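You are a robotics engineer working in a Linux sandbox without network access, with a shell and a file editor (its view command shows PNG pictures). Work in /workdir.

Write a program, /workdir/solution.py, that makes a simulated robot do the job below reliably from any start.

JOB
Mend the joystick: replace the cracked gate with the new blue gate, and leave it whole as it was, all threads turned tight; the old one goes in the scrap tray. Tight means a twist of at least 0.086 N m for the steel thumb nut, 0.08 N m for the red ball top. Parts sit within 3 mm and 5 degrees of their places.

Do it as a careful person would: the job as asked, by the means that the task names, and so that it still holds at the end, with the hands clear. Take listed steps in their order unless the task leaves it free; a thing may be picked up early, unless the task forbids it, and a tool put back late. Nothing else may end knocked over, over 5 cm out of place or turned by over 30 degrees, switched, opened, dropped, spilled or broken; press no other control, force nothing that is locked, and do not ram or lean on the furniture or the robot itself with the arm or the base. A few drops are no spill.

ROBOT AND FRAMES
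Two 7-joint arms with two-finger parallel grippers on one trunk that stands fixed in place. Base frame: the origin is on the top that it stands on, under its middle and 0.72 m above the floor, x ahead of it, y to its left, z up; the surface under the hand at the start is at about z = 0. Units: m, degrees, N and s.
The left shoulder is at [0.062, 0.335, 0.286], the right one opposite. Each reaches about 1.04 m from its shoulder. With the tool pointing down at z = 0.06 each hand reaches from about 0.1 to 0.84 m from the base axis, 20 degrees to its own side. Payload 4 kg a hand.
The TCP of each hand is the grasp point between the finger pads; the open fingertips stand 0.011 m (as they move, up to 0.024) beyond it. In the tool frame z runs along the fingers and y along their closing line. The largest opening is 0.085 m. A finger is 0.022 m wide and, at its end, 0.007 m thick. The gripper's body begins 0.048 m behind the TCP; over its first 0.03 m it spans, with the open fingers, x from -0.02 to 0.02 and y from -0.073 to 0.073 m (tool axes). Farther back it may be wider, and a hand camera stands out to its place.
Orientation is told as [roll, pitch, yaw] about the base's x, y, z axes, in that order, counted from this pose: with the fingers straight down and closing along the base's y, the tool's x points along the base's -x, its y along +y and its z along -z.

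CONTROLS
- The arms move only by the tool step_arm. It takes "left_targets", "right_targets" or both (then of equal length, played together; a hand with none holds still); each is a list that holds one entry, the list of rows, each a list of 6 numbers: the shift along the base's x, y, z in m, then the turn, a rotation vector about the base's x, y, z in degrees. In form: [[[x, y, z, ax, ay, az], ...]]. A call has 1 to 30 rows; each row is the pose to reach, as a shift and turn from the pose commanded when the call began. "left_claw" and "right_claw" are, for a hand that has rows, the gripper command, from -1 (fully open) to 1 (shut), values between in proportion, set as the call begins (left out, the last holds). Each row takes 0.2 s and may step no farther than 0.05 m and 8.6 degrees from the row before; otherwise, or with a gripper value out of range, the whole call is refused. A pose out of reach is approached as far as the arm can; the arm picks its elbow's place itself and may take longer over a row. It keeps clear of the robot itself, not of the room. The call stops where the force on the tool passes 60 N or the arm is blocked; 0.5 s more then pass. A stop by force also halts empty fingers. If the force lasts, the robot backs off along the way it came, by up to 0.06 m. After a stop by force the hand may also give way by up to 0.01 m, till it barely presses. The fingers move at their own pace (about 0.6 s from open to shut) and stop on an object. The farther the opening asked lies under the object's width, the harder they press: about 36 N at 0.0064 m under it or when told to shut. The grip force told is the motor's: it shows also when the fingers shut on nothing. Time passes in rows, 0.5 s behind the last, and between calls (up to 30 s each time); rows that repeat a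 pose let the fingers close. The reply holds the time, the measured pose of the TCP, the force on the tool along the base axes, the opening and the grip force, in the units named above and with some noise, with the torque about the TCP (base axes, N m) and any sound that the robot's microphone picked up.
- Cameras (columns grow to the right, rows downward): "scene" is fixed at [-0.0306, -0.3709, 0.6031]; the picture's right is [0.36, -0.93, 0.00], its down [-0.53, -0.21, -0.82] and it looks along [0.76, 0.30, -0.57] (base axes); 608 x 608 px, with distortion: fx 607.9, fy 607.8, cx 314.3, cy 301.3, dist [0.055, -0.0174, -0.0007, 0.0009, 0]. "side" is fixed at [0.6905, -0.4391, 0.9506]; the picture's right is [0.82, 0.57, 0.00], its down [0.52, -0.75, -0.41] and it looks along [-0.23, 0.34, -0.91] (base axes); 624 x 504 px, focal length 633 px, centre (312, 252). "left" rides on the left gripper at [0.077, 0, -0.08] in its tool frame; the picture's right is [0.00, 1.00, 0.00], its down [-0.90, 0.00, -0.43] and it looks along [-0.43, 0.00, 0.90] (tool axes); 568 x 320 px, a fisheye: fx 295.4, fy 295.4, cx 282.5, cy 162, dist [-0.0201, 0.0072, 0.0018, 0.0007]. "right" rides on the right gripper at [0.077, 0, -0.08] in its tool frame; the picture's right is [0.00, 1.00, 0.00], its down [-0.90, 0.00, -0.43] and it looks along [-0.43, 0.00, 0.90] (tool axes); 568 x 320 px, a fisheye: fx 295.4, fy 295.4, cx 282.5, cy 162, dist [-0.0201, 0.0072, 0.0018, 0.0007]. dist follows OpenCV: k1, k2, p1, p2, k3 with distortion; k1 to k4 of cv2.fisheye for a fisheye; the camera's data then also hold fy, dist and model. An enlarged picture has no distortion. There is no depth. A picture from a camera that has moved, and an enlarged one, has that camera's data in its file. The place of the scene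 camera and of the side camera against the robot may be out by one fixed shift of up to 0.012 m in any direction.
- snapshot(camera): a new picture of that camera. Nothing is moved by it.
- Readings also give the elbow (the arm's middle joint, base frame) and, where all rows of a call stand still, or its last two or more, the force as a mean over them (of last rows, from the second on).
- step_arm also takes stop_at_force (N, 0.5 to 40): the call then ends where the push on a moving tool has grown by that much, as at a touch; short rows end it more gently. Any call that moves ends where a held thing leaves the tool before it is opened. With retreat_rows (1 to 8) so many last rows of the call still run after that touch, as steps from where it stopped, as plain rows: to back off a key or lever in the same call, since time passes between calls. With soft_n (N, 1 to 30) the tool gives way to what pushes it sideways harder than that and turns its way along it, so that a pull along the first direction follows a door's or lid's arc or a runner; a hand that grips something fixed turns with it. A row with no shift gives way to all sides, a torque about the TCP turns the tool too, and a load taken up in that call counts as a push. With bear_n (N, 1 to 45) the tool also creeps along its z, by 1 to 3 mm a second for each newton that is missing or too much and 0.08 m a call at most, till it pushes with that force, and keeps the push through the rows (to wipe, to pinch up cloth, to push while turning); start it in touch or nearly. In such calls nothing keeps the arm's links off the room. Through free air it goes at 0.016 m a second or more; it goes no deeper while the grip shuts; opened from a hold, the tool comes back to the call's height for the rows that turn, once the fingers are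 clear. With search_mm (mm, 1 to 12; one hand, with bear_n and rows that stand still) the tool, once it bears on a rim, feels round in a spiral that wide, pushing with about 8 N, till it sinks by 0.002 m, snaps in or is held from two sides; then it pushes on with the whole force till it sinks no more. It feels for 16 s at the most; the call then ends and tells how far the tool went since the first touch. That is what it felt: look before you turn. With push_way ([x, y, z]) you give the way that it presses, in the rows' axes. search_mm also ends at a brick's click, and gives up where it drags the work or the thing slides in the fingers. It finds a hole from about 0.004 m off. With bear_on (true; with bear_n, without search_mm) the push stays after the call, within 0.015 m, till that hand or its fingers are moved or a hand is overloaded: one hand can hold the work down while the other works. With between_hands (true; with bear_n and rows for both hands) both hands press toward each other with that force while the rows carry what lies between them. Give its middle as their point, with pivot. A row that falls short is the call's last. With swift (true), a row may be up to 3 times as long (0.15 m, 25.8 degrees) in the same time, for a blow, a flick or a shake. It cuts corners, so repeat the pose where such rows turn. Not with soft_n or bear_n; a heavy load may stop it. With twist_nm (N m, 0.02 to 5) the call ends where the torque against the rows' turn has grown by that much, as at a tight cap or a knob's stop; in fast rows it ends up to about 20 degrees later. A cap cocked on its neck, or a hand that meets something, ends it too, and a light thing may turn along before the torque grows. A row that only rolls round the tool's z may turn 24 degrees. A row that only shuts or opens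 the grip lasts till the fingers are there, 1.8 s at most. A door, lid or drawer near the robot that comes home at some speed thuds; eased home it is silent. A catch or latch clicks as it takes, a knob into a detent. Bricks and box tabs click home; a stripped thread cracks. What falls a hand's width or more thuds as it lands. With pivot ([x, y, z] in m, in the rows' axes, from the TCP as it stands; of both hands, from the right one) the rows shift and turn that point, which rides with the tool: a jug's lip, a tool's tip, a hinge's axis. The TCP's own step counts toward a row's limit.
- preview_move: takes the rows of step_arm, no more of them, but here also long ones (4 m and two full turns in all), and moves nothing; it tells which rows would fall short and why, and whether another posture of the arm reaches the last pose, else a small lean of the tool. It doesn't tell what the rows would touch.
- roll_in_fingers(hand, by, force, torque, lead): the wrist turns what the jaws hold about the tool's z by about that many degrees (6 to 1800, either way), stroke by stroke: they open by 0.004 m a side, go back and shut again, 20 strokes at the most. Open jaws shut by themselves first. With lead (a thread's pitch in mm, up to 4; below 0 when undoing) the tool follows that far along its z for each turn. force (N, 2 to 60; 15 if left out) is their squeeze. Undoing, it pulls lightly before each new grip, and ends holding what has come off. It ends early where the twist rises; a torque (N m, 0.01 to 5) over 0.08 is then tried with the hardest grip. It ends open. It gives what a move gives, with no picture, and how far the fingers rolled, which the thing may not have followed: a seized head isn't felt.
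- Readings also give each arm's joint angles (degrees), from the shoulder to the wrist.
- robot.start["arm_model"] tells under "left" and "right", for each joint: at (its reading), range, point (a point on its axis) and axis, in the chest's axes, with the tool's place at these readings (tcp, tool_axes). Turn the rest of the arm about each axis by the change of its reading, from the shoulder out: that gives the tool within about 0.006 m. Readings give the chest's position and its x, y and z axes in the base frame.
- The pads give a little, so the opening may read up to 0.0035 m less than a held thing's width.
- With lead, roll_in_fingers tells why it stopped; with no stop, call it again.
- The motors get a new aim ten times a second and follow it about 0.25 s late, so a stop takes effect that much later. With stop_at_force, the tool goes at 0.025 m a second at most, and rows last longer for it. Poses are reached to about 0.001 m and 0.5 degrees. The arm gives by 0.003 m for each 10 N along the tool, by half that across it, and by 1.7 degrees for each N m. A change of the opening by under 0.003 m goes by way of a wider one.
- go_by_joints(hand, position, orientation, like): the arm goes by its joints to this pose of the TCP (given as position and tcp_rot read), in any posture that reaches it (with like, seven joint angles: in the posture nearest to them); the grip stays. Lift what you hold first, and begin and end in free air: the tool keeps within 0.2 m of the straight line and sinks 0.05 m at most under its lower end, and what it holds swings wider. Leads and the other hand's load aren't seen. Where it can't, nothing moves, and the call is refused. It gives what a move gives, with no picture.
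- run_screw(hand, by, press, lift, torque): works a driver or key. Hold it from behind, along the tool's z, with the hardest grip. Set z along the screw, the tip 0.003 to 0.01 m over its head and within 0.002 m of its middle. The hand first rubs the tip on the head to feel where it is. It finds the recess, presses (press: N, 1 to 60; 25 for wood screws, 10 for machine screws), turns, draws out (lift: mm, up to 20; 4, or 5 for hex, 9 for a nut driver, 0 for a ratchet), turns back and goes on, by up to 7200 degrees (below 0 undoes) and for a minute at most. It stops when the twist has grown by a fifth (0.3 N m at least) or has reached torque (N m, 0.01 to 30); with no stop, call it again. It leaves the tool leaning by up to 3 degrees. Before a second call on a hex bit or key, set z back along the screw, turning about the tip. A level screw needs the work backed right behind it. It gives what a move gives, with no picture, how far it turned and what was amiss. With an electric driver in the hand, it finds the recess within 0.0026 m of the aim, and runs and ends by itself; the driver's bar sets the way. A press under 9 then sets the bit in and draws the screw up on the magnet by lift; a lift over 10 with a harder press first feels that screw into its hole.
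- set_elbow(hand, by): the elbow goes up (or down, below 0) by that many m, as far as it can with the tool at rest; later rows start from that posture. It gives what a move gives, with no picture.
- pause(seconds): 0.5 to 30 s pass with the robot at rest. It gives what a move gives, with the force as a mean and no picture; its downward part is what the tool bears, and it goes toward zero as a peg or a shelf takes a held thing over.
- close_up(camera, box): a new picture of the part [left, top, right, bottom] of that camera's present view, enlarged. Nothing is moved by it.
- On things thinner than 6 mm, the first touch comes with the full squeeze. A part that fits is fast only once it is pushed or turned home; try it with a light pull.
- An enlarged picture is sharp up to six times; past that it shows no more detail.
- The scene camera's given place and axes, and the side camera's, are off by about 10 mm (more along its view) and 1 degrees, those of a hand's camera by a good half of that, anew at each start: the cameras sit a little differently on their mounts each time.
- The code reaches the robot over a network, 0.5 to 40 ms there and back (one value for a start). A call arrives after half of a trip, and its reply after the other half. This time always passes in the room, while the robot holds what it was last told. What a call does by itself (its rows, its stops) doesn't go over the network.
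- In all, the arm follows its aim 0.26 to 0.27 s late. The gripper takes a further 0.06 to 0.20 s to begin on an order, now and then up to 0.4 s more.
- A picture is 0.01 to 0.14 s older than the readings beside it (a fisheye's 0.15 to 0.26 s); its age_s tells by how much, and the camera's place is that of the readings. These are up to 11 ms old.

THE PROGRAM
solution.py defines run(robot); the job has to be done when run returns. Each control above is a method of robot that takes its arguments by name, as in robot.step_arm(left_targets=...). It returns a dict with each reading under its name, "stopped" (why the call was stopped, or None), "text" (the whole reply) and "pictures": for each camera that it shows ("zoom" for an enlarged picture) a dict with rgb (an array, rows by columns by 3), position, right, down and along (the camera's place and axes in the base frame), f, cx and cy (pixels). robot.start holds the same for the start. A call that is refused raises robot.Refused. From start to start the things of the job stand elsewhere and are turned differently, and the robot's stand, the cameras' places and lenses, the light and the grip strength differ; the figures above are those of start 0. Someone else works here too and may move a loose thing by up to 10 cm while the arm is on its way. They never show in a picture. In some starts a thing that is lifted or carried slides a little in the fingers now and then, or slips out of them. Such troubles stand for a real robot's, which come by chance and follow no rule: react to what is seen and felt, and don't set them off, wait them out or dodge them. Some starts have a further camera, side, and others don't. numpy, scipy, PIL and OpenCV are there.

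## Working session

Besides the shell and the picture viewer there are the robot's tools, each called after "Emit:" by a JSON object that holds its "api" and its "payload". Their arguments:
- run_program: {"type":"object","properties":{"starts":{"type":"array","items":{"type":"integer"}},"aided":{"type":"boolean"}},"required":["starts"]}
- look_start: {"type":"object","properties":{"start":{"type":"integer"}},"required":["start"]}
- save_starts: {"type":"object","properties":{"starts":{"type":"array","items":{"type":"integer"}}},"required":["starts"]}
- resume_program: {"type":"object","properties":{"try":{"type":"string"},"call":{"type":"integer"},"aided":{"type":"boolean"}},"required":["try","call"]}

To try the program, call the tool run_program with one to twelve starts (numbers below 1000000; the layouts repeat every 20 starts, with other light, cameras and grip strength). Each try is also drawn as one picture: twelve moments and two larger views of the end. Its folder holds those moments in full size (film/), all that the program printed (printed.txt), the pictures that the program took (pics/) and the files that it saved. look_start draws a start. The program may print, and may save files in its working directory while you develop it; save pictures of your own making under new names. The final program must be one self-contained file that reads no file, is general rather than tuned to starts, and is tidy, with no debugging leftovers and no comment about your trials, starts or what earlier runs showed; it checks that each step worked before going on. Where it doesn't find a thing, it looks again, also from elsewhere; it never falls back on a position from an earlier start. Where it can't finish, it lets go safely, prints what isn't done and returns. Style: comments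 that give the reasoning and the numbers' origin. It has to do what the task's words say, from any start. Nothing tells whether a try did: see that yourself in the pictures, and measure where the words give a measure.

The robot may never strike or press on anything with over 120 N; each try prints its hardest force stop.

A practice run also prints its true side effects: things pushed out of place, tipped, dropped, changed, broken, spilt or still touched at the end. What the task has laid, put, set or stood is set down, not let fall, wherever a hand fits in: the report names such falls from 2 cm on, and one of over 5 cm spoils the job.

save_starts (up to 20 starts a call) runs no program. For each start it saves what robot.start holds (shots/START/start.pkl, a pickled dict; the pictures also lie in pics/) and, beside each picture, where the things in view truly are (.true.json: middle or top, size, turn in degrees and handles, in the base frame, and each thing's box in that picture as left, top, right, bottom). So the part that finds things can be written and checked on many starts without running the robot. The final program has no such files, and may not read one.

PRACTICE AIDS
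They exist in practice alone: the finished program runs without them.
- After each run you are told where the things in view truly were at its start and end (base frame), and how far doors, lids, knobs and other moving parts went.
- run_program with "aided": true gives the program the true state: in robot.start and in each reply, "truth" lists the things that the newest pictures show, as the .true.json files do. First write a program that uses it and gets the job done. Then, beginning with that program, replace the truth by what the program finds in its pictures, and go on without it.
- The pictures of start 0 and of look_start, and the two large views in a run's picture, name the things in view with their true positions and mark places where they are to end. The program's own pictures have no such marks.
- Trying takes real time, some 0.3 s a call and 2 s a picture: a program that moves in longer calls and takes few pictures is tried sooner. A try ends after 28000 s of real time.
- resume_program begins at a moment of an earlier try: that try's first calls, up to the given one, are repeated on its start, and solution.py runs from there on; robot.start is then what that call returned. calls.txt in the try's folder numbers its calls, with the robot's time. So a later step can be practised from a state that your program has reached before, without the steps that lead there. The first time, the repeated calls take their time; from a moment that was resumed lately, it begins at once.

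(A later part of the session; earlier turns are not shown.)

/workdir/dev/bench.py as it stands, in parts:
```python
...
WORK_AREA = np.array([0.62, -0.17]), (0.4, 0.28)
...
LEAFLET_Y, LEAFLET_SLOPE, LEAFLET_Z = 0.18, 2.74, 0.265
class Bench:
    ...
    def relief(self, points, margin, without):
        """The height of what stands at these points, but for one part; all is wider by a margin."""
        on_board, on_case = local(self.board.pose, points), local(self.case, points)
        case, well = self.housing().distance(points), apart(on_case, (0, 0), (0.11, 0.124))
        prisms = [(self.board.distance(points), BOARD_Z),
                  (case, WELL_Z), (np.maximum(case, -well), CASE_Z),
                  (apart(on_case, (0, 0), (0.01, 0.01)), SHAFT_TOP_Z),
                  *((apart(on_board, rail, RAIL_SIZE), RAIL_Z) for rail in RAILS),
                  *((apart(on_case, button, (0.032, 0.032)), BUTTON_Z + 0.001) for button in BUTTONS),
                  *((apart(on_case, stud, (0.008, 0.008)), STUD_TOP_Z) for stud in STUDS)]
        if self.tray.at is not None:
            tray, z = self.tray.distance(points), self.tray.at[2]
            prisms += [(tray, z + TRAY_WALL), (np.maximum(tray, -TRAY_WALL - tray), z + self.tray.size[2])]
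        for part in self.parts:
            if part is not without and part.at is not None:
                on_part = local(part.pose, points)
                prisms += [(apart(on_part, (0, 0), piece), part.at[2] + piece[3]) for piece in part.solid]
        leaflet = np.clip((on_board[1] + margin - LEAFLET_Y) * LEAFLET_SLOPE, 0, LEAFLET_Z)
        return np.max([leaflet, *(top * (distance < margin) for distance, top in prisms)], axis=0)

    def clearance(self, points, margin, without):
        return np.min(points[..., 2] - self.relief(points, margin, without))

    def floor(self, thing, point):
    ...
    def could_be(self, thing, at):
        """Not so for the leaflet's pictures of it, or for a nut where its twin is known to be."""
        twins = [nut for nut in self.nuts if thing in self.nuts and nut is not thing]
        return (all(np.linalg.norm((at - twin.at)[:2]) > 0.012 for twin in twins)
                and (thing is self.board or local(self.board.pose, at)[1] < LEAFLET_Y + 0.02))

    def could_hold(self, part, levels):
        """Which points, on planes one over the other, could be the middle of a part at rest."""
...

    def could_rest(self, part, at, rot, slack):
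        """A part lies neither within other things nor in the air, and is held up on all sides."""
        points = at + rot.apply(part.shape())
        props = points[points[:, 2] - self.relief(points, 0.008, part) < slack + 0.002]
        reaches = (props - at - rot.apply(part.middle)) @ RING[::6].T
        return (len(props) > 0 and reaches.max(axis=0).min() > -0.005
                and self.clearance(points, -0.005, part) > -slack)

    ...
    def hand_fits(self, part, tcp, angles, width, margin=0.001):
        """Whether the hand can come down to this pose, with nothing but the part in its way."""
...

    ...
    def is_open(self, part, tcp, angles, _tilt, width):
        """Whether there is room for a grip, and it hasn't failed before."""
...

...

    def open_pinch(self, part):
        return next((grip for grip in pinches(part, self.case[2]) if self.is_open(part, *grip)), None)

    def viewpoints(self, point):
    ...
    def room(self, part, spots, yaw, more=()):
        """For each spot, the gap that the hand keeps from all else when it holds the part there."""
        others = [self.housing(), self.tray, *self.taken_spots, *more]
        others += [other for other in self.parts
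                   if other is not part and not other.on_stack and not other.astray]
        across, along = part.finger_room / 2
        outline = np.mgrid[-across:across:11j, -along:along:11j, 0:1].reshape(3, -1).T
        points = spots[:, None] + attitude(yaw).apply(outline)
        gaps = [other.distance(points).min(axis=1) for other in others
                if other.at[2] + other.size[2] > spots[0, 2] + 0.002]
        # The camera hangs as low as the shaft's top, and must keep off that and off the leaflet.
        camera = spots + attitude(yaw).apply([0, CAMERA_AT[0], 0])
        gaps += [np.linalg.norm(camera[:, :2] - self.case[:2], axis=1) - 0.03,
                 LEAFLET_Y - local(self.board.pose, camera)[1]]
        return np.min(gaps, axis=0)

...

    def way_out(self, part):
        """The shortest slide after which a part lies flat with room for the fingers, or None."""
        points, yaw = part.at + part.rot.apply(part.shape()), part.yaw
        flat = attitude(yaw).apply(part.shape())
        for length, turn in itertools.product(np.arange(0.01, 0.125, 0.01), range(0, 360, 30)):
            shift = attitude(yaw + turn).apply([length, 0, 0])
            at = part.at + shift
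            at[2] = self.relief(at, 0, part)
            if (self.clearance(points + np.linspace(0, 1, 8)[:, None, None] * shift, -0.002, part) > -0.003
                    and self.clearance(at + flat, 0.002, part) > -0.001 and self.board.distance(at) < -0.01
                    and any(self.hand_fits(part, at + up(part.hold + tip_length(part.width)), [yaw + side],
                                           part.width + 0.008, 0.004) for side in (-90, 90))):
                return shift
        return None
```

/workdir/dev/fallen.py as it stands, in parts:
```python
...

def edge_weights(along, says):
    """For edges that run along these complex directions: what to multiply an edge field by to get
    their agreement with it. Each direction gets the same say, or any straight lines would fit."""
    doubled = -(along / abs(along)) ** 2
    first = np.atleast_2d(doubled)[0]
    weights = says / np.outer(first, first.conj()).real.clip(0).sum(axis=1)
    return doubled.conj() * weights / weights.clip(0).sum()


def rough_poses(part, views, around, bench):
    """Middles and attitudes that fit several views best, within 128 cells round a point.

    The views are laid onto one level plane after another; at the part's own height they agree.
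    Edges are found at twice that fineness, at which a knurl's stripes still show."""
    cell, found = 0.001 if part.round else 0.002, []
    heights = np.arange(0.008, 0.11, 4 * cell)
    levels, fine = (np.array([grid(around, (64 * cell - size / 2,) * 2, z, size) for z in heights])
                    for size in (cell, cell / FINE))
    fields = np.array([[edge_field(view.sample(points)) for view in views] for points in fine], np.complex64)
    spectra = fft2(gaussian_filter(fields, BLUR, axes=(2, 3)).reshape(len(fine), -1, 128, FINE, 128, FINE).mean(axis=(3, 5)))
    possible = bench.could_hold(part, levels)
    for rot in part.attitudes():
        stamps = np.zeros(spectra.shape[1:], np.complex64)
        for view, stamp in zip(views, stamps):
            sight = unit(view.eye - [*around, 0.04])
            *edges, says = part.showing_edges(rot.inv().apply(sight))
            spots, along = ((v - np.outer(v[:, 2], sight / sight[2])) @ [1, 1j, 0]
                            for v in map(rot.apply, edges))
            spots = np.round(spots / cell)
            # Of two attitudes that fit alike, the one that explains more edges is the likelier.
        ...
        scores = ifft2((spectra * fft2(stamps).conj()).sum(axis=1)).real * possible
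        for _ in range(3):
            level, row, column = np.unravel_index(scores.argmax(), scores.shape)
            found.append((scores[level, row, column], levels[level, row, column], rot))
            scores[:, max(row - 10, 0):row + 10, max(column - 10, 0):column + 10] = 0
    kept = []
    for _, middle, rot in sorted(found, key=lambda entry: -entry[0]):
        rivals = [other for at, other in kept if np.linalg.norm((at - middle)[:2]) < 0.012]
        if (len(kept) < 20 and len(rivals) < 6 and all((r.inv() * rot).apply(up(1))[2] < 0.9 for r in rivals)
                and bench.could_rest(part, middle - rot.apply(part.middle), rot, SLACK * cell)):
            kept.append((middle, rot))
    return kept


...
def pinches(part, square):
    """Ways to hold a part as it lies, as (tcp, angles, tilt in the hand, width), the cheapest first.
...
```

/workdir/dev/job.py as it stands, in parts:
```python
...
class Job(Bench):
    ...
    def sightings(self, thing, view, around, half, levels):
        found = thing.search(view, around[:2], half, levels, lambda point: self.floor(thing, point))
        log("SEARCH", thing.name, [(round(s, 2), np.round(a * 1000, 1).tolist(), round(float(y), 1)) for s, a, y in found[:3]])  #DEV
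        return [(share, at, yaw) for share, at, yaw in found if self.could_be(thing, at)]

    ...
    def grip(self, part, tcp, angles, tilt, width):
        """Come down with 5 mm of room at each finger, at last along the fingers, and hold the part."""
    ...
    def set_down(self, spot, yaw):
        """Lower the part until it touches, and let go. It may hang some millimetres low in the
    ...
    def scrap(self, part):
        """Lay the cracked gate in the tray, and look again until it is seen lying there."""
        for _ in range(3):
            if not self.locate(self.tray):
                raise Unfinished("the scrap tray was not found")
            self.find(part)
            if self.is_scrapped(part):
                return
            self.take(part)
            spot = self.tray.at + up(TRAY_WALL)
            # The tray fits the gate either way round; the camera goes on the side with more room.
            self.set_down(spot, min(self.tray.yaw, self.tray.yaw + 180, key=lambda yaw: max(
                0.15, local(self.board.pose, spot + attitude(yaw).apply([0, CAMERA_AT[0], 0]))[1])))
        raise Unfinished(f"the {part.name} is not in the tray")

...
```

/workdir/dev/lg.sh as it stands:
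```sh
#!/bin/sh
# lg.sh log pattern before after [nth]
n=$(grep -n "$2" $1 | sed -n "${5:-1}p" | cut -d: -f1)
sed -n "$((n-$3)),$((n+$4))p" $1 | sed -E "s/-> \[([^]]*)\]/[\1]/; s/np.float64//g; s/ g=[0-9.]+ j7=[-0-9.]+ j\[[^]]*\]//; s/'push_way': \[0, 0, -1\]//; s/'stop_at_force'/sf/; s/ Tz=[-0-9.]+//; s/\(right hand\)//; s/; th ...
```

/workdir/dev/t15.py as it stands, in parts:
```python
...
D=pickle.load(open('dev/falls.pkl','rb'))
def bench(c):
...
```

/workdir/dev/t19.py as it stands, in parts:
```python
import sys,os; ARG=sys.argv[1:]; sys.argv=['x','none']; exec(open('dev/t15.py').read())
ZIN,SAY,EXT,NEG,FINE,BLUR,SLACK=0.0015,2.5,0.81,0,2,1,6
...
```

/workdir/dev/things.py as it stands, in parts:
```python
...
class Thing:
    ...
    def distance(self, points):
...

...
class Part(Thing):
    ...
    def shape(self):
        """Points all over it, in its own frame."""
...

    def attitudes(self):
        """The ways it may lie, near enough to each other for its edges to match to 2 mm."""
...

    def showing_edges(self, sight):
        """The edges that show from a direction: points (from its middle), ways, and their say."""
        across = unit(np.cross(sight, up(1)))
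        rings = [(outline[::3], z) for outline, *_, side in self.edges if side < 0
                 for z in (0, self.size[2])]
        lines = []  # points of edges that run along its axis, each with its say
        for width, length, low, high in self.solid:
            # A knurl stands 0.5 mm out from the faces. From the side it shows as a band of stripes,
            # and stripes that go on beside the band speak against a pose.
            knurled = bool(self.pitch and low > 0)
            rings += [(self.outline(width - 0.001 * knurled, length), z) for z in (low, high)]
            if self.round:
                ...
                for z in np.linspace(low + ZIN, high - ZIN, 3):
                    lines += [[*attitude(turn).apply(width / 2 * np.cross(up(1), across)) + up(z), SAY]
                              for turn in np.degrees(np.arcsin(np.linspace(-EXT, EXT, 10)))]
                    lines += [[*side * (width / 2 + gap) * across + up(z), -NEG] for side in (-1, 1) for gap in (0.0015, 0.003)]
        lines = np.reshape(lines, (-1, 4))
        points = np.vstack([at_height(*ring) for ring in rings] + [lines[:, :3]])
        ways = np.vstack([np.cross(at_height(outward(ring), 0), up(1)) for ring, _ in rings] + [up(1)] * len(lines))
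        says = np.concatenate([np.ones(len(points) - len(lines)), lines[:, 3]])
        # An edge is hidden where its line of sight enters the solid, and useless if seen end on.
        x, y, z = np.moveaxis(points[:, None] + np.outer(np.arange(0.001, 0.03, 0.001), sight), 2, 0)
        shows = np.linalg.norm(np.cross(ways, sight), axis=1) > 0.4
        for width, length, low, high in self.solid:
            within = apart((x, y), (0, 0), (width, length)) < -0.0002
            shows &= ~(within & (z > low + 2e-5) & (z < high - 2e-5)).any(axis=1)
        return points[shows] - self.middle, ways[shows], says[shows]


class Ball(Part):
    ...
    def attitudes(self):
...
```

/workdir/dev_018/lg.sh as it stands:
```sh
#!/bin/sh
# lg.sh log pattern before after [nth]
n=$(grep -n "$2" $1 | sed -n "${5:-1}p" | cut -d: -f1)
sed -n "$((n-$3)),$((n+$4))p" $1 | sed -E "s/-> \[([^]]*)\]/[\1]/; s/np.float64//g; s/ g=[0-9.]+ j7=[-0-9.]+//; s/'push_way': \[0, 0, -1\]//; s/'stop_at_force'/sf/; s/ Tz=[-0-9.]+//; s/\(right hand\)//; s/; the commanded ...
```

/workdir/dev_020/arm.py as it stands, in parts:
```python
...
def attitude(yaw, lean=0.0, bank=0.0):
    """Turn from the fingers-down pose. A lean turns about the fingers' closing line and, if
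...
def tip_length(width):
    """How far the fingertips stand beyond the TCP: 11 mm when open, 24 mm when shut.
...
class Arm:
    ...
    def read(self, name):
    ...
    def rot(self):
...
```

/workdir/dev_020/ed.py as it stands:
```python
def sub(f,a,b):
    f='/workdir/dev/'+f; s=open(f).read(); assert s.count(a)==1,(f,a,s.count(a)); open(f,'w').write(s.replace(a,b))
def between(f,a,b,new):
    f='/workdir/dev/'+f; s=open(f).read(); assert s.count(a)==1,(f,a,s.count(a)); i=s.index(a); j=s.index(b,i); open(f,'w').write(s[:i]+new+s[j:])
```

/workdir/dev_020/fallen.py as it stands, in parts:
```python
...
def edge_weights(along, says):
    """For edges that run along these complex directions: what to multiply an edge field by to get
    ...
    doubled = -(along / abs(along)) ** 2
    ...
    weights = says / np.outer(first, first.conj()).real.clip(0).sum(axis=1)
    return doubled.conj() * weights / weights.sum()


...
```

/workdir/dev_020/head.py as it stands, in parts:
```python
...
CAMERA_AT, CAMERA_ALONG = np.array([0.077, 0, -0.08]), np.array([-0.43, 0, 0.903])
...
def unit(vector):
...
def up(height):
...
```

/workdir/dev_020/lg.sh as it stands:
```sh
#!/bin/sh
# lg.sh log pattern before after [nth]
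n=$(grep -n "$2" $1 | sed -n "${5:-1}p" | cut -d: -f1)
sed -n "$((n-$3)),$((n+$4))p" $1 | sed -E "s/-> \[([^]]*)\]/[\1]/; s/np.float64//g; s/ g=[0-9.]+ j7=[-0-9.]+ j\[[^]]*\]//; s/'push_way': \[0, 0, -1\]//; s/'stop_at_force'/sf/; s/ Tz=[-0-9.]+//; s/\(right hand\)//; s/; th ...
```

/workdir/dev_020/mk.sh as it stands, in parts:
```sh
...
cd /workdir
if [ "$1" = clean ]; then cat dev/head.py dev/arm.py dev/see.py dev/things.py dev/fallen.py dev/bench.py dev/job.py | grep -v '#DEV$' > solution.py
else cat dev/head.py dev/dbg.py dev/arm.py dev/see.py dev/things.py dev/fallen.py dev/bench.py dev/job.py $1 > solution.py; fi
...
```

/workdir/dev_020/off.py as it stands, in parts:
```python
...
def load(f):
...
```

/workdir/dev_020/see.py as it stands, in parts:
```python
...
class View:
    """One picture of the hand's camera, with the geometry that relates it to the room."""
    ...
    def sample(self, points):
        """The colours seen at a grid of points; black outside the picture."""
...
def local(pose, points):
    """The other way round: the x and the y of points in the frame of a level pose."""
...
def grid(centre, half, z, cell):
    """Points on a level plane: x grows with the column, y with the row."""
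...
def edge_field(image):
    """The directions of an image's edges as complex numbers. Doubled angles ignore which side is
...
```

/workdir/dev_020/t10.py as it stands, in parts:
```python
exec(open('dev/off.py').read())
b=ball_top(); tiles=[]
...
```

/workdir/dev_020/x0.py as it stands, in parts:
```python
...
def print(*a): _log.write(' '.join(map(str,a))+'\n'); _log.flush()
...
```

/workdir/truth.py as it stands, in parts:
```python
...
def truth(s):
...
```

```bash
cd /workdir && export OMP_NUM_THREADS=1 && cat > dev/t21.py <<'P'
import sys,os; ARG=sys.argv[1:]; sys.argv=['x','none']; exec(open('dev/t15.py').read())
ZIN,SAY,EXT,NEG,FINE,BLUR,SLACK=0.0015,2.5,0.81,0,2,1,6
exec(ARG[1] if len(ARG)>1 else '')
src=open('dev/fallen.py').read().replace('len(kept) < 20','len(kept) < 80'); exec(src)
for i in map(int,ARG[0].split(',')):
    c=D[i]; j,part,views=bench(c); tc,ty,tilt=c['T'][c['key']]
    if i in (65,66): LEAFLET_Y=0.3
    t0=time.time(); RR=rough_poses(part,views,c['point'][:2],j)
    print(i,'t%d'%tilt,'%.0fs'%(time.time()-t0),len(RR),[(n,round(np.linalg.norm(m-tc)*1000),round(np.degrees(np.arccos(r.apply(up(1))[2])))) for n,(m,r) in enumerate(RR) if np.linalg.norm(m-tc)<0.012],flush=True)
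P
(python3 dev/t21.py 12,13,14,43,44,69,78,93,1 "FINE=2;BLUR=1" > /tmp/a.txt 2>&1 &) ; python3 dev/t21.py 12,13,14,43,44,69,78,93,1 "FINE=1;BLUR=0" > /tmp/b.txt 2>&1; sleep 10; cat /tmp/a.txt; echo; cat /tmp/b.txt
```

```text
12 t52 24s 80 [(2, 2, 60)]
13 t50 24s 80 [(9, 4, 48)]
14 t50 23s 80 [(7, 3, 48), (74, 2, 12)]
43 t45 25s 80 [(3, 9, 48), (35, 2, 48)]
44 t45 22s 80 [(3, 9, 48), (61, 9, 24)]
69 t30 25s 80 [(0, 6, 24)]
78 t24 27s 80 [(1, 7, 24), (5, 2, 24), (41, 2, 36), (45, 10, 36), (78, 4, 48)]
93 t0 27s 80 [(0, 3, 24), (1, 3, 12), (50, 7, 36)]

12 t52 23s 80 [(0, 2, 60)]
13 t50 21s 80 [(3, 2, 48)]
14 t50 20s 80 [(2, 3, 48)]
43 t45 22s 80 [(1, 8, 48)]
44 t45 23s 80 [(1, 3, 48), (51, 9, 48), (70, 4, 12)]
69 t30 22s 80 [(0, 6, 24)]
78 t24 26s 80 [(0, 7, 24), (5, 2, 24), (20, 2, 36), (23, 7, 48), (37, 10, 36)]
93 t0 24s 80 [(0, 3, 0), (4, 7, 36), (16, 7, 36), (48, 7, 36)]
1 t0 26s 80 [(0, 2, 0), (1, 2, 36), (2, 4, 36)]
```

```bash
cd /workdir && export OMP_NUM_THREADS=1 && cat > /tmp/e.py <<'P'
import sys; sys.path.insert(0,'/workdir/dev')
from ed import *
old=open('/workdir/dev_020/things.py').read()
i=old.index('        across = unit(np.cross(sight, up(1)))\n        rings = [(outline'); j=old.index('        # An edge is hidden')
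between('things.py','''        across = unit(np.cross(sight, up(1)))
        rings = [(outline''','''        # An edge is hidden''',old[i:j])
sub('fallen.py','weights / weights.clip(0).sum()','weights / weights.sum()')
between('fallen.py','def rough_poses','    for rot in part.attitudes()','''def rough_poses(part, views, around, bench):
    """Middles and attitudes that fit several views best, within 128 cells round a point.

    The views are laid onto one level plane after another; at the part's own height they agree.
    A knurl's stripes only show at 0.5 mm, so for round parts a cell is the mean of 2 by 2."""
    cell, split, found = (0.001, 2, []) if part.round else (0.002, 1, [])
    levels, finer = (np.array([grid(around, [64 * cell - step / 2] * 2, z, step)
                               for z in np.arange(0.008, 0.11, 4 * cell)]) for step in (cell, cell / split))
    fields = np.array([[gaussian_filter(edge_field(view.sample(points)), split - 1) for view in views]
                       for points in finer], np.complex64)
    spectra = fft2(fields.reshape(len(levels), -1, 128, split, 128, split).mean(axis=(3, 5)))
    possible = bench.could_hold(part, levels)
''')
sub('fallen.py','SLACK * cell','6 * cell')
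P
python3 /tmp/e.py; (python3 dev/t19.py 7,8,9,10,27,28,29,30,37,38,56,57,65,66,94 > /tmp/a.txt 2>&1 &) ; python3 dev/t19.py 6,16,21,53,67,39,47,61,72,52,83,84,60,73,55  > /tmp/b.txt 2>&1; sleep 60; cat /tmp/a.txt; echo; cat /tmp/b.txt
```

```text
7 201 secon t90 18s  0.63 e3.7 t92 | 0.63 e1.1 t92 | 0.60 e1.5 t96 
8 201 secon t90 16s  0.62 e3.5 t89 | 0.63 e1.0 t90 | 0.41 e4.0 t165 
9 201 secon t90 18s  0.51 e1.0 t98 | 0.46 e2.1 t82 | 0.42 e5.3 t105 
10 201 secon t90 20s  0.50 e1.4 t97 | 0.45 e2.5 t84 | 0.43 e4.2 t71 
27 205 secon t70 21s  0.53 e1.4 t71 | 0.43 e3.7 t109 | 0.42 e12.7 t100 
28 205 secon t59 18s  0.49 e0.3 t63 | 0.47 e0.4 t63 | 0.36 e13.4 t108 
29 205 secon t51 17s  0.48 e0.3 t55 | 0.48 e0.3 t56 | 0.44 e7.4 t26 
30 205 secon t51 18s  0.48 e0.4 t56 | 0.47 e0.9 t56 | 0.45 e7.0 t23 
37 207 first t90 17s  0.54 e0.5 t90 | 0.53 e2.3 t81 | 0.49 e1.8 t82 
38 207 first t90 16s  0.53 e0.9 t92 | 0.49 e1.3 t86 | 0.45 e3.9 t93 
56 210 first t90 14s  0.58 e1.8 t90 | 0.51 e3.9 t82 | 0.51 e1.8 t81 
57 210 first t90 17s  0.56 e4.3 t95 | 0.41 e1.8 t172 | 0.36 e3.5 t159 
65 211 secon t90 15s  0.43 e3.2 t132 | 0.43 e3.6 t132 | 0.49 e1.6 t41 

6 201 dust  t4 16s  0.90 e0.8 t0 | 0.90 e0.9 t0 | 0.90 e0.8 t0 
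16 203 secon t26 18s  0.75 e0.6 t22 | 0.75 e0.6 t21 | 0.75 e0.5 t21 
21 203 dust  t33 16s  0.86 e0.4 t33 | 0.86 e0.4 t33 | 0.86 e0.4 t33 
53 209 dust  t103 14s  0.76 e0.4 t103 | 0.31 e21.9 t100 | 0.27 e72.1 t98 
67 212 dust  t107 16s  0.77 e1.6 t107 | 0.77 e1.6 t106 | 0.31 e11.6 t81 
/workdir/dev/t19.py:10: RuntimeWarning: invalid value encountered in arccos
  print(i,c['run'][-3:],c['name'][:5],'t%d'%tilt,'%.0fs'%(t1-t0),'|'.join(f" {s:.2f} e{np.linalg.norm(mid(m,r)-tc)*1000:.1f} t{np.degrees(np.arccos(r.apply(up(1))[2])):.0f} " for s,m,r in res[:3]),flush=True)
39 208 first t0 21s  0.89 e1.8 t0 | 0.89 e1.8 t0 | 0.89 e1.7 tnan 
47 209 dust  t0 13s  0.91 e0.8 t0 | 0.90 e0.7 t0 | 0.90 e0.7 t0 
61 211 dust  t0 16s  0.80 e1.0 t0 | 0.79 e0.8 t0 | 0.77 e1.0 t0 
72 212 secon t0 19s  0.85 e0.5 t0 | 0.85 e0.7 t0 | 0.85 e0.6 t0 
52 209 first t0 19s  0.87 e0.9 t0 | 0.86 e1.1 t0 | 0.87 e1.2 t0 
83 213 ball  t157 2s  0.88 e2.4 t15 
84 213 ball  t81 2s  0.85 e1.2 t17 
60 211 ball  t0 2s  0.94 e0.6 t0 
73 212 ball  t0 2s  0.96 e0.7 t23 
55 209 ball  t0 2s  0.94 e0.5 t32 
```

```bash
cd /workdir && cat truth.py; python3 -c "
from truth import truth
import numpy as np
for s in range(20):
    T=truth(s); l=T.get('leaflet'); b=T.get('joystick repair board')
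    if l and b:
        a=np.radians(b['yaw']); d=np.array(l['centre'][:2])-b['centre'][:2]; print(s,np.round([d[0]*np.cos(a)+d[1]*np.sin(a),-d[0]*np.sin(a)+d[1]*np.cos(a)],3),l['yaw']-b['yaw'],l['size'],l['centre'],l['yaw'])
"
```

```text
import json,glob,pickle,numpy as np
def truth(s):
    T={}
    for f in glob.glob(f'/workdir/shots/{s}/pics/*.true.json'):
        for t in json.load(open(f))['things']:
            T[t['name']]=t
    return T
if __name__=='__main__':
  for s in range(20):
    T=truth(s)
    g=T['blue gate']; a=np.radians(g['yaw']); R=np.array([[np.cos(a),np.sin(a)],[-np.sin(a),np.cos(a)]])
    Bc=np.array(g['centre'][:2])-R.T@[0.215,0.06]
    out=f"{s:2d} B{np.round(Bc,3)} {g['yaw']:.0f} |"
    for n in ['joystick case','scrap tray','leaflet']:
        t=T[n]; r=R@(np.array(t['centre'][:2])-Bc)
        out+=f" {n[:5]} ({r[0]:.3f},{r[1]:.3f}) {t['yaw']-g['yaw']:.0f}"
    d=np.array(g['centre'][:2])-[0.06,-0.33]
    st=pickle.load(open(f'shots/{s}/start.pkl','rb'))
    print(out,'D %.3f rad %.0f'%(np.linalg.norm(d),np.degrees(np.arctan2(d[1],d[0]))),'L',np.round(st['left_position'],2),'R',np.round(st['right_position'],2),st['right_joint angles'][2::4], [n for n in T if 'shirt' in n or 'board' in n].__len__())
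0 [-0.053  0.373] -18.0 [0.42, 0.193, 0.265] [0.57, 0.162, 0.133] -13.0
1 [0.129 0.307] -9.0 [0.42, 0.193, 0.265] [0.721, 0.129, 0.133] -3.0
2 [0.    0.352] 14.0 [0.42, 0.193, 0.265] [0.691, 0.152, 0.133] 15.0
3 [-0.106  0.351] 3.0 [0.42, 0.193, 0.265] [0.525, 0.145, 0.133] 3.0
4 [0.029 0.39 ] 12.0 [0.42, 0.193, 0.265] [0.687, 0.187, 0.133] 11.0
5 [-0.041  0.34 ] 12.0 [0.42, 0.193, 0.265] [0.612, 0.143, 0.133] 13.0
6 [-0.023  0.379] 10.0 [0.42, 0.193, 0.265] [0.644, 0.178, 0.133] 10.0
7 [0.01  0.355] -12.0 [0.42, 0.193, 0.265] [0.617, 0.16, 0.133] -9.0
8 [-0.07   0.346] 11.0 [0.42, 0.193, 0.265] [0.559, 0.147, 0.133] 10.0
9 [-0.005  0.378] -1.0 [0.42, 0.193, 0.265] [0.653, 0.179, 0.133] -2.0
11 [0.012 0.357] -18.0 [0.42, 0.193, 0.265] [0.663, 0.164, 0.133] -15.0
12 [0.07  0.337] -10.0 [0.42, 0.193, 0.265] [0.656, 0.185, 0.133] 0.0
13 [-0.029  0.341] -20.0 [0.42, 0.193, 0.265] [0.602, 0.148, 0.133] -18.0
14 [0.06  0.359] -4.0 [0.42, 0.193, 0.265] [0.669, 0.181, 0.133] 0.0
16 [0.043 0.33 ] -9.0 [0.42, 0.193, 0.265] [0.691, 0.141, 0.133] -3.0
18 [0.052 0.333] 16.0 [0.42, 0.193, 0.265] [0.67, 0.122, 0.133] 18.0
19 [0.065 0.309] 4.0 [0.42, 0.193, 0.265] [0.683, 0.121, 0.133] 7.0
```

```bash
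cd /workdir && cat /tmp/a.txt | tail -2; W=200 sh dev/lg.sh runs/020_start209/log.txt "did not close" 14 3 1; W=220 sh dev/lg.sh runs/020_start213/log.txt "met something over" 8 1 1;  W=220 sh dev/lg.sh runs/020_start213/log.txt "met something over" 8 1 2; W=220 sh dev/lg.sh runs/020_start215/log.txt "met something over" 8 1 1
```

```text
66 211 secon t90 18s  0.48 e2.0 t101 | 0.49 e2.2 t76 | 0.43 e9.0 t51 
94 215 first t78 17s  0.57 e1.0 t78 | 0.57 e1.0 t79 | 0.49 e3.0 t102 
CASE [ 5.8356e+02 -1.6897e+02 -5.1000e-01] 6 0.13
  t=189.9 4x[97.9, -92.8, -0.3]/5   [679.5, -264.5, 154.1] [-0.6, 0.3, -85.0] F=[-0.1, 0.5, 0.4] o=44.3 
  pic p012_close_views_
  t=196.2 24x[2.8, -31.1, 0.2]/180   [683.9, -293.7, 155.2] [-0.4, -0.3, 94.6] F=[0.5, 0.0, 0.2] o=44.3 
  pic p013_close_views_
  t=200.8 15x[-25.7, 13.5, -0.1]/92   [656.9, -280.9, 154.9] [0.0, 20.0, -175.1] F=[0.6, -0.7, 0.0] o=44.3 
  pic p014_close_views_
FALLEN ball top [ 682. -279.   40.] | 0.90 [ 681.1 -279.7   22.8] t7 1
== take ball top
  t=206.4 15x[23.7, 1.3, 0.2]/90 w45.0  [681.9, -280.5, 155.1] [-0.1, -0.1, -86.8] F=[-0.7, 0.2, -0.5] o=44.3 
  t=211.4 22x[0.0, 0.0, -105.0]  {sf: 4} [681.0, -279.1, 49.5] [0.0, -0.1, -86.9] F=[0.2, -0.9, -0.3] o=44.3 
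        true red ball top1 [0.745, -0.285, 0.023] -18.0 0
  t=212.5 3x[0.0, 0.0, -15.0]  {sf: 4} [681.1, -278.2, 35.3] [-0.1, -0.1, -86.9] F=[0.4, 0.4, -0.3] o=44.3 
  t=213.6 1x[0.0, 0.0, 0.0] w0.0  [681.7, -278.3, 35.2] [-0.1, -0.1, -86.9] F=[0.41, -0.11, -0.16] o=0.0 
!! TROUBLE ball top the fingers did not close on the ball top
  t=215.1 1x[0.0, 0.0, 0.0] w9.0  [681.6, -278.3, 35.1] [-0.1, -0.1, -86.9] F=[0.23, 0.02, -0.05] o=10.0 
  t=216.6 5x[0.0, 0.0, 20.0]  {sf: 6} [681.4, -277.8, 54.7] [-0.1, -0.1, -86.9] F=[0.2, -0.5, 0.0] o=10.0 
  t=217.8 3x[0.0, 0.0, 100.0]   [683.7, -279.3, 155.0] [0.0, -0.1, -87.0] F=[0.0, -0.4, 0.5] o=10.0 
  t=601.7 15x[-26.2, 12.3, 0.0]/92   [437.8, -275.3, 155.8] [-0.1, 20.0, -171.7] F=[-0.8, -0.3, -0.2] o=68.5 
  pic p032_close_views_
FALLEN gate cover [ 461. -272.   62.] | 0.69 [ 457.5 -263.5   34.6] t24 1 | 0.67 [ 457.5 -263.6   34.8] t24 1 | 0.35 [ 425.3 -221.    54. ] t79 0 | 0.34 [ 426.  -229.8    4.5] t90 0 | 0.32 [ 486.4 -352.8   37.7] t87 1
PINCH gate cover [ 444.8 -268.    50.9] [-146.    0.   12.] -21 0.058
  t=619.0 8x[5.7, 10.4, -0.1]/33 w68.0  [443.3, -265.5, 155.4] [11.9, -0.2, -145.9] F=[0.2, 0.2, -0.1] o=68.5 
  t=623.2 18x[0.0, 0.0, -89.5]  {sf: 4} [442.6, -265.1, 65.1] [11.8, -0.2, -146.0] F=[0.4, 0.1, -0.8] o=68.5 
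  t=624.5 3x[1.7, -2.6, -14.7]  {sf: 4} [444.3, -267.2, 55.3] [11.8, -0.2, -146.0] F=[0.1, -1.2, 2.7] o=68.5 stopped in row 3 FORCE
        true scrap tray1 [0.416, -0.161, 0.019] 2.0 0
!! TROUBLE gate cover the fingers met something over the gate cover
  t=625.7 1x[0.0, 0.0, 0.0] w77.5  [444.2, -267.1, 55.2] [11.8, -0.2, -146.0] F=[-0.13, -0.11, 0.5] o=77.3 
  pic p035_close_views_
  t=644.5 15x[-26.8, 11.6, -0.1]/92   [434.9, -267.1, 155.4] [0.3, 20.1, -170.4] F=[0.5, 0.5, 0.2] o=68.3 
  pic p036_close_views_
FALLEN gate cover [ 459. -263.   32.] | 0.69 [ 457.6 -263.6   35. ] t24 1 | 0.68 [ 457.6 -263.6   34.7] t24 1 | 0.47 [ 414.3 -225.    -1. ] t77 0 | 0.41 [ 413.9 -212.5   -2.7] t51 0 | 0.39 [ 436.8 -218.5   69.3] t77 1
PINCH gate cover [ 444.8 -268.    51.2] [ 34.   0. -12.] 21 0.058
  t=664.4 26x[8.2, 2.0, -0.0]/154 w68.0  [443.0, -265.4, 155.2] [-12.1, 0.0, 33.6] F=[-0.3, 0.5, -0.6] o=68.3 
  t=668.6 18x[0.0, 0.0, -89.1]  {sf: 4} [444.1, -265.3, 65.9] [-12.1, 0.1, 33.6] F=[0.5, 0.6, 0.0] o=68.3 
  t=669.9 3x[1.7, -2.6, -14.7]  {sf: 4} [444.3, -266.7, 55.7] [-12.1, 0.1, 33.7] F=[0.1, -0.6, -0.3] o=68.3 stopped in row 3 FORCE
!! TROUBLE gate cover the fingers met something over the gate cover
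  t=670.9 1x[0.0, 0.0, 0.0] w77.3  [444.3, -266.7, 55.6] [-12.1, 0.1, 33.7] F=[0.01, -0.31, 0.13] o=77.2 
FALLEN blue gate [ 841. -105.   64.] | 0.84 [ 841.6 -108.5   34.6] t36 1 | 0.75 [ 841.5 -108.3   35.2] t34 1 | 0.46 [ 842.9 -107.5   29.4] t15 1 | 0.43 [ 845.1 -110.3   29.3] t31 0 | 0.35 [ 838.3 -108.    41. ] t25 1
PINCH blue gate [ 852.  -112.5   49.7] [-137.   45.  -34.] 56 0.054
  t=750.2 15x[67.7, -45.7, 0.2]/73 w64.0  [847.9, -124.3, 155.0] [-43.8, 35.7, -165.7] F=[0.0, 0.9, 0.1] o=64.0 
  t=754.7 20x[0.0, 0.0, -96.5]  {sf: 4} [848.5, -123.0, 58.4] [-43.9, 35.7, -165.7] F=[0.1, 0.8, 0.0] o=64.0 
  t=756.2 4x[3.6, 11.6, -8.8]  {sf: 4} [850.8, -116.5, 52.8] [-43.8, 35.8, -165.7] F=[0.0, 0.1, 1.0] o=64.0 stopped in row 4 FORCE
        true joystick case1 [0.667, -0.191, 0.049] 11.0 0
        true joystick repair board1 [0.64, -0.179, 0.007] 5.0 0
        true scrap tray1 [0.412, -0.157, 0.019] 5.0 0
!! TROUBLE blue gate the fingers met something over the blue gate
  t=757.1 1x[0.0, 0.0, 0.0] w73.0  [850.8, -116.5, 53.7] [-43.9, 35.9, -165.7] F=[0.26, 0.74, 1.08] o=72.6 
```

```bash
cd /workdir && export OMP_NUM_THREADS=1 && cat > /tmp/e.py <<'P'
import sys; sys.path.insert(0,'/workdir/dev')
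from ed import *
# leaflet apart from the relief
sub('bench.py','''        leaflet = np.clip((on_board[1] + margin - LEAFLET_Y) * LEAFLET_SLOPE, 0, LEAFLET_Z)
        return np.max([leaflet, *(top * (distance < margin) for distance, top in prisms)], axis=0)

    def clearance(self, points, margin, without):
        return np.min(points[..., 2] - self.relief(points, margin, without))
''','''        return np.max([top * (distance < margin) for distance, top in prisms], axis=0)

    def before_leaflet(self, points):
        """How far points are short of the leaflet's foot. That lies further back than it would at
        the nearest if a part has been seen to roll there."""
        rolled = max(local(self.board.pose, part.at)[1] + 0.02 for part in self.parts if part.at is not None)
        return max(LEAFLET_Y, rolled) - local(self.board.pose, points)[1]

    def clearance(self, points, margin, without):
        """How high points stay over all that stands there, the leaflet included."""
        leaflet = np.clip((margin - self.before_leaflet(points)) * LEAFLET_SLOPE, 0, LEAFLET_Z)
        return np.min(points[..., 2] - np.maximum(leaflet, self.relief(points, margin, without)))
''')
sub('bench.py','''        """Not so for the leaflet's pictures of it, or for a nut where its twin is known to be."""
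        twins = [nut for nut in self.nuts if thing in self.nuts and nut is not thing]
        return (all(np.linalg.norm((at - twin.at)[:2]) > 0.012 for twin in twins)
                and (thing is self.board or local(self.board.pose, at)[1] < LEAFLET_Y + 0.02))
''','''        """Not so for a nut where its twin is known to be."""
        return not any(np.linalg.norm((at - nut.at)[:2]) < 0.012
                       for nut in self.nuts if thing in self.nuts and nut is not thing)
''')
sub('bench.py','''                and self.clearance(points, -0.005, part) > -slack)''','''                and np.min(points[:, 2] - self.relief(points, -0.005, part)) > -slack)''')
sub('bench.py','''        gaps += [np.linalg.norm(camera[:, :2] - self.case[:2], axis=1) - 0.03,
                 LEAFLET_Y - local(self.board.pose, camera)[1]]''','''        gaps += [np.linalg.norm(camera[:, :2] - self.case[:2], axis=1) - 0.03, self.before_leaflet(camera)]''')
sub('job.py','''        return [(share, at, yaw) for share, at, yaw in found if self.could_be(thing, at)]''',
'''        # In a single view, the leaflet's pictures of a thing look like the thing.
        return [(share, at, yaw) for share, at, yaw in found
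                if thing is self.board or self.could_be(thing, at) and self.before_leaflet(at) > -0.02]''')
sub('job.py','''            self.set_down(spot, min(self.tray.yaw, self.tray.yaw + 180, key=lambda yaw: max(
                0.15, local(self.board.pose, spot + attitude(yaw).apply([0, CAMERA_AT[0], 0]))[1])))''',
'''            self.set_down(spot, max(self.tray.yaw, self.tray.yaw + 180, key=lambda yaw: min(
                0.03, self.before_leaflet(spot + attitude(yaw).apply([0, CAMERA_AT[0], 0])))))''')
# way out
sub('bench.py','''    def open_pinch(self, part):
        return next((grip for grip in pinches(part, self.case[2]) if self.is_open(part, *grip)), None)
''','''    def open_pinch(self, part, shift=0.0):
        """The best pinch that there is room for, or that there would be after a slide."""
        return next((grip for grip in pinches(part, self.case[2])
                     if self.is_open(part, grip[0] + shift, *grip[1:])), None)
''')
between('bench.py','    def way_out','        return None\n','''    def way_out(self, part):
        """The shortest slide after which the fingers have room for a part, or None. A plate is to
        come to lie flat; a round part may stay as it is, and go along a gap in the case's well."""
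        points, yaw = part.at + part.rot.apply(part.shape()), self.case[2] if part.round else part.yaw
        flat, lift = attitude(yaw).apply(part.shape()), up(part.hold + tip_length(part.width))
        for length, turn in itertools.product(np.arange(0.02, 0.125, 0.02), range(0, 360, 30)):
            shift = attitude(yaw + turn).apply([length, 0, 0])
            at = part.at + shift
            at[2] = self.relief(at, 0, part)
            swept = points + np.linspace(0, 1, 8)[:, None, None] * shift
            if self.clearance(swept, -0.004, part) < -0.003 or self.board.distance(at) > max(
                    self.board.distance(part.at), -0.01):
                continue
            if self.open_pinch(part, shift) if part.round else (
                    self.clearance(at + flat, 0.002, part) > -0.001 and any(
                        self.hand_fits(part, at + lift, [yaw + side], part.width + 0.008, 0.004)
                        for side in (-90, 90))):
                return shift
''')
# changes
sub('fallen.py','def edge_weights(','''def changes(then, now, around, half):
    """The places on the table that differ between two pictures from the same viewpoint."""
    points = grid(around, half, 0.015, 0.002)
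    first, second = (gaussian_filter(np.log(view.sample(points) + 30), (1, 1, 0)) for view in (then, now))
    second -= np.median(second - first, axis=(0, 1))  # the exposure may differ
    # The hand never stands quite the same, so a colour is only new if it wasn't within 4 mm.
    near = np.ones((5, 5), np.uint8)
    excess = np.max([second - cv2.dilate(first, near), cv2.erode(first, near) - second], axis=(0, 3))
    excess = gaussian_filter(excess.clip(0), 4)
    log("CHANGES", [(np.round(p[:2] * 1000).tolist(), round(float(e), 2)) for p, e in zip(*(a[(excess == maximum_filter(excess, 31)) & (excess > 0.02)] for a in (points, excess)))])  #DEV
    return list(points[(excess == maximum_filter(excess, 31)) & (excess > 0.05)])


def edge_weights(''')
P
python3 /tmp/e.py; cat > dev/t22.py <<'P'
exec(open('dev/off.py').read())
def log(*a): print(*a)
import re
for d in sorted(glob.glob('runs/020_*')+glob.glob('runs/018_*')):
    S=[load(f) for f in sorted(glob.glob(d+'/p*_surveys_*.pkl'))]
    S=[p for p in S if p['tcp'][2]>0.36]
    if len(S)<3: continue
    then=View(S[1],S[1]['mount']); now=S[2]
    print(d,now['name'][-16:],'open',now['opening'],[(t['name'][:6],np.round(np.array(t['centre'][:2])*1000).tolist()) for t in now['truth'] if t['name'][:3] in('red','ste','whi','cle','cra','blu')])
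    changes(then,View(now,now['mount']),*WORK_AREA)
P
python3 dev/t22.py
```

```text
runs/018_start201 01/p031_surveys_ open 0.0291 [('blue g', [833.0, -110.0]), ('clear ', [576.0, -178.0]), ('white ', [670.0, -281.0]), ('steel ', [732.0, -285.0]), ('steel ', [535.0, -159.0]), ('red ba', [601.0, -302.0]), ('cracke', [576.0, -178.0])]
CHANGES [([264.0, -450.0], 0.95), ([416.0, -450.0], 1.56), ([754.0, -450.0], 1.4), ([816.0, -450.0], 1.77), ([974.0, -450.0], 1.3), ([330.0, -374.0], 0.86), ([518.0, -374.0], 1.62), ([390.0, -372.0], 1.18), ([740.0, -348.0], 1.51), ([826.0, -338.0], 1.3), ([600.0, -298.0], 1.0), ([1006.0, -294.0], 0.04), ([982.0, -222.0], 0.04), ([574.0, -190.0], 0.38), ([244.0, -144.0], 0.03), ([952.0, -132.0], 0.04), ([372.0, 110.0], 0.03)]
runs/018_start202 02/p031_surveys_ open 0.0002 [('blue g', [911.0, -136.0]), ('clear ', [518.0, -278.0]), ('white ', [653.0, -317.0]), ('steel ', [724.0, -320.0]), ('steel ', [646.0, -75.0]), ('red ba', [584.0, -310.0]), ('cracke', [610.0, -190.0])]
CHANGES [([318.0, -450.0], 1.54), ([496.0, -450.0], 1.75), ([744.0, -450.0], 1.79), ([932.0, -450.0], 1.46), ([626.0, -416.0], 1.73), ([622.0, -374.0], 1.77), ([864.0, -374.0], 1.33), ([376.0, -372.0], 1.28), ([502.0, -272.0], 0.36), ([612.0, -212.0], 0.57), ([608.0, -162.0], 0.42), ([646.0, -74.0], 0.28), ([548.0, 96.0], 0.06), ([220.0, 110.0], 0.05), ([422.0, 110.0], 0.71), ([770.0, 110.0], 0.21)]
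runs/018_start203 03/p104_surveys_ open 0.0452 [('blue g', [560.0, -248.0]), ('clear ', [561.0, -247.0]), ('white ', [561.0, -247.0]), ('steel ', [564.0, -287.0]), ('steel ', [557.0, -208.0]), ('red ba', [635.0, -108.0]), ('cracke', [406.0, -166.0])]
CHANGES [([414.0, -450.0], 1.28), ([802.0, -450.0], 1.38), ([876.0, -450.0], 0.46), ([982.0, -450.0], 0.1), ([286.0, -444.0], 0.26), ([250.0, -382.0], 0.43), ([744.0, -364.0], 1.46), ([462.0, -356.0], 1.52), ([852.0, -356.0], 1.2), ([396.0, -304.0], 1.14), ([444.0, -288.0], 1.03), ([550.0, -270.0], 0.63), ([700.0, -254.0], 0.65), ([742.0, -254.0], 0.54), ([412.0, -194.0], 0.85), ([848.0, -144.0], 0.86), ([398.0, -140.0], 0.89), ([220.0, -126.0], 0.03), ([634.0, -108.0], 0.76), ([220.0, -80.0], 0.03), ([240.0, 76.0], 0.03), ([300.0, 110.0], 0.11), ([380.0, 110.0], 0.07), ([574.0, 110.0], 0.03)]
runs/018_start206 06/p015_surveys_ open 0.0448 [('blue g', [882.0, -139.0]), ('clear ', [587.0, -160.0]), ('white ', [586.0, -160.0]), ('steel ', [588.0, -200.0]), ('steel ', [585.0, -120.0]), ('red ba', [458.0, -261.0]), ('cracke', [586.0, -160.0])]
CHANGES [([570.0, -450.0], 0.21), ([678.0, -450.0], 0.1), ([808.0, -438.0], 1.26), ([764.0, -416.0], 1.3), ([456.0, -412.0], 1.43), ([370.0, -374.0], 1.29), ([846.0, -370.0], 1.25), ([440.0, -336.0], 1.06), ([768.0, -314.0], 1.09), ([588.0, -168.0], 0.57), ([252.0, 110.0], 0.05), ([380.0, 110.0], 0.03), ([606.0, 110.0], 0.55)]
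runs/018_start207 07/p015_surveys_ open 0.0453 [('blue g', [837.0, -124.0]), ('clear ', [572.0, -214.0]), ('white ', [572.0, -214.0]), ('steel ', [566.0, -254.0]), ('steel ', [578.0, -175.0]), ('red ba', [672.0, -54.0]), ('cracke', [572.0, -214.0])]
CHANGES [([320.0, -450.0], 0.34), ([770.0, -450.0], 1.52), ([844.0, -450.0], 0.57), ([1004.0, -450.0], 1.41), ([400.0, -424.0], 1.42), ([756.0, -370.0], 1.55), ([448.0, -352.0], 1.59), ([816.0, -348.0], 1.31), ([362.0, -334.0], 1.12), ([438.0, -286.0], 1.1), ([566.0, -230.0], 0.57), ([670.0, -54.0], 0.66), ([358.0, 110.0], 0.03)]
runs/020_start208 08/p065_surveys_ open 0.068 [('blue g', [548.0, -150.0]), ('clear ', [549.0, -239.0]), ('white ', [452.0, -282.0]), ('steel ', [642.0, -316.0]), ('steel ', [718.0, -267.0]), ('red ba', [652.0, -266.0]), ('cracke', [398.0, -155.0])]
CHANGES [([390.0, -450.0], 1.11), ([798.0, -450.0], 1.25), ([936.0, -450.0], 1.08), ([1008.0, -450.0], 0.07), ([246.0, -448.0], 0.77), ([298.0, -380.0], 0.78), ([762.0, -372.0], 1.14), ([426.0, -370.0], 1.06), ([880.0, -370.0], 0.84), ([754.0, -310.0], 1.03), ([434.0, -302.0], 1.05), ([552.0, -264.0], 0.34), ([652.0, -262.0], 0.96), ([400.0, -182.0], 0.84), ([536.0, -164.0], 0.73), ([844.0, -140.0], 0.88), ([390.0, -128.0], 0.9), ([536.0, 110.0], 0.25), ([676.0, 110.0], 0.32)]
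runs/020_start210 10/p024_surveys_ open 0.0627 [('blue g', [860.0, -61.0]), ('clear ', [578.0, -71.0]), ('white ', [536.0, -309.0]), ('steel ', [479.0, -323.0]), ('steel ', [674.0, -70.0]), ('red ba', [511.0, -264.0]), ('cracke', [435.0, -173.0])]
CHANGES [([370.0, -450.0], 1.23), ([558.0, -450.0], 0.02), ([980.0, -450.0], 1.17), ([912.0, -426.0], 1.01), ([768.0, -420.0], 1.29), ([220.0, -414.0], 0.7), ([406.0, -378.0], 1.05), ([292.0, -368.0], 0.8), ([740.0, -344.0], 1.12), ([418.0, -310.0], 1.07), ([510.0, -260.0], 0.82), ([626.0, -240.0], 0.54), ([446.0, -198.0], 0.82), ([422.0, -148.0], 0.84), ([578.0, -92.0], 0.19), ([674.0, -68.0], 0.28), ([576.0, -30.0], 0.22), ([324.0, 110.0], 0.04)]
runs/020_start211 11/p069_surveys_ open 0.0293 [('blue g', [615.0, -187.0]), ('clear ', [615.0, -187.0]), ('white ', [586.0, -307.0]), ('steel ', [711.0, -295.0]), ('steel ', [661.0, 25.0]), ('red ba', [645.0, -298.0]), ('cracke', [443.0, -164.0])]
CHANGES [([1020.0, -450.0], 1.49), ([740.0, -432.0], 1.44), ([442.0, -426.0], 1.32), ([390.0, -416.0], 1.38), ([220.0, -404.0], 0.92), ([788.0, -404.0], 1.69), ([732.0, -358.0], 1.53), ([456.0, -356.0], 1.45), ([498.0, -342.0], 1.51), ([362.0, -330.0], 1.25), ([586.0, -304.0], 0.25), ([716.0, -302.0], 1.33), ([614.0, -202.0], 0.55), ([448.0, -190.0], 0.84), ([436.0, -138.0], 0.86), ([886.0, -118.0], 0.91), ([660.0, 24.0], 0.22), ([318.0, 110.0], 0.03), ([466.0, 110.0], 0.11), ([624.0, 110.0], 0.03), ([758.0, 110.0], 0.2)]
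runs/020_start213 13/p055_surveys_ open 0.0641 [('blue g', [672.0, -167.0]), ('clear ', [433.0, -295.0]), ('white ', [614.0, -302.0]), ('steel ', [678.0, -299.0]), ('steel ', [543.0, -76.0]), ('red ba', [553.0, -305.0]), ('cracke', [417.0, -158.0])]
CHANGES [([1020.0, -440.0], 1.39), ([220.0, -438.0], 0.45), ([360.0, -432.0], 1.29), ([912.0, -400.0], 0.99), ([768.0, -398.0], 1.37), ([220.0, -380.0], 0.76), ([394.0, -372.0], 1.12), ([280.0, -350.0], 0.78), ([552.0, -300.0], 0.97), ([614.0, -300.0], 0.23), ([410.0, -292.0], 1.07), ([686.0, -220.0], 0.56), ([560.0, -200.0], 0.45), ([422.0, -184.0], 0.83), ([694.0, -144.0], 0.9), ([408.0, -132.0], 0.88), ([862.0, -118.0], 0.88), ([548.0, -78.0], 0.18), ([490.0, 110.0], 0.29), ([720.0, 110.0], 0.3)]
runs/020_start214 14/p015_surveys_ open 0.0451 [('blue g', [845.0, -107.0]), ('clear ', [599.0, -212.0]), ('white ', [599.0, -212.0]), ('steel ', [600.0, -252.0]), ('steel ', [599.0, -172.0]), ('red ba', [413.0, 66.0]), ('cracke', [599.0, -212.0])]
CHANGES [([242.0, -450.0], 0.12), ([358.0, -450.0], 0.37), ([452.0, -450.0], 1.23), ([820.0, -450.0], 1.32), ([1020.0, -430.0], 0.3), ([766.0, -374.0], 1.42), ([498.0, -368.0], 1.57), ([410.0, -356.0], 1.12), ([844.0, -338.0], 1.24), ([602.0, -230.0], 0.53), ([238.0, 42.0], 0.04), ([412.0, 68.0], 0.94), ([300.0, 110.0], 0.03), ([598.0, 110.0], 0.19)]
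runs/020_start215 15/p063_surveys_ open 0.0681 [('blue g', [600.0, -204.0]), ('clear ', [600.0, -204.0]), ('white ', [506.0, -308.0]), ('steel ', [735.0, -294.0]), ('steel ', [444.0, -310.0]), ('red ba', [485.0, -257.0]), ('cracke', [412.0, -155.0])]
CHANGES [([252.0, -450.0], 0.56), ([804.0, -416.0], 1.29), ([422.0, -412.0], 1.23), ([1020.0, -406.0], 1.28), ([220.0, -402.0], 1.11), ([924.0, -380.0], 0.87), ([306.0, -378.0], 0.9), ([460.0, -276.0], 1.02), ([598.0, -226.0], 0.53), ([420.0, -180.0], 0.84), ([402.0, -130.0], 0.89), ([854.0, -100.0], 0.88), ([502.0, 110.0], 0.33), ([694.0, 110.0], 0.26)]
```

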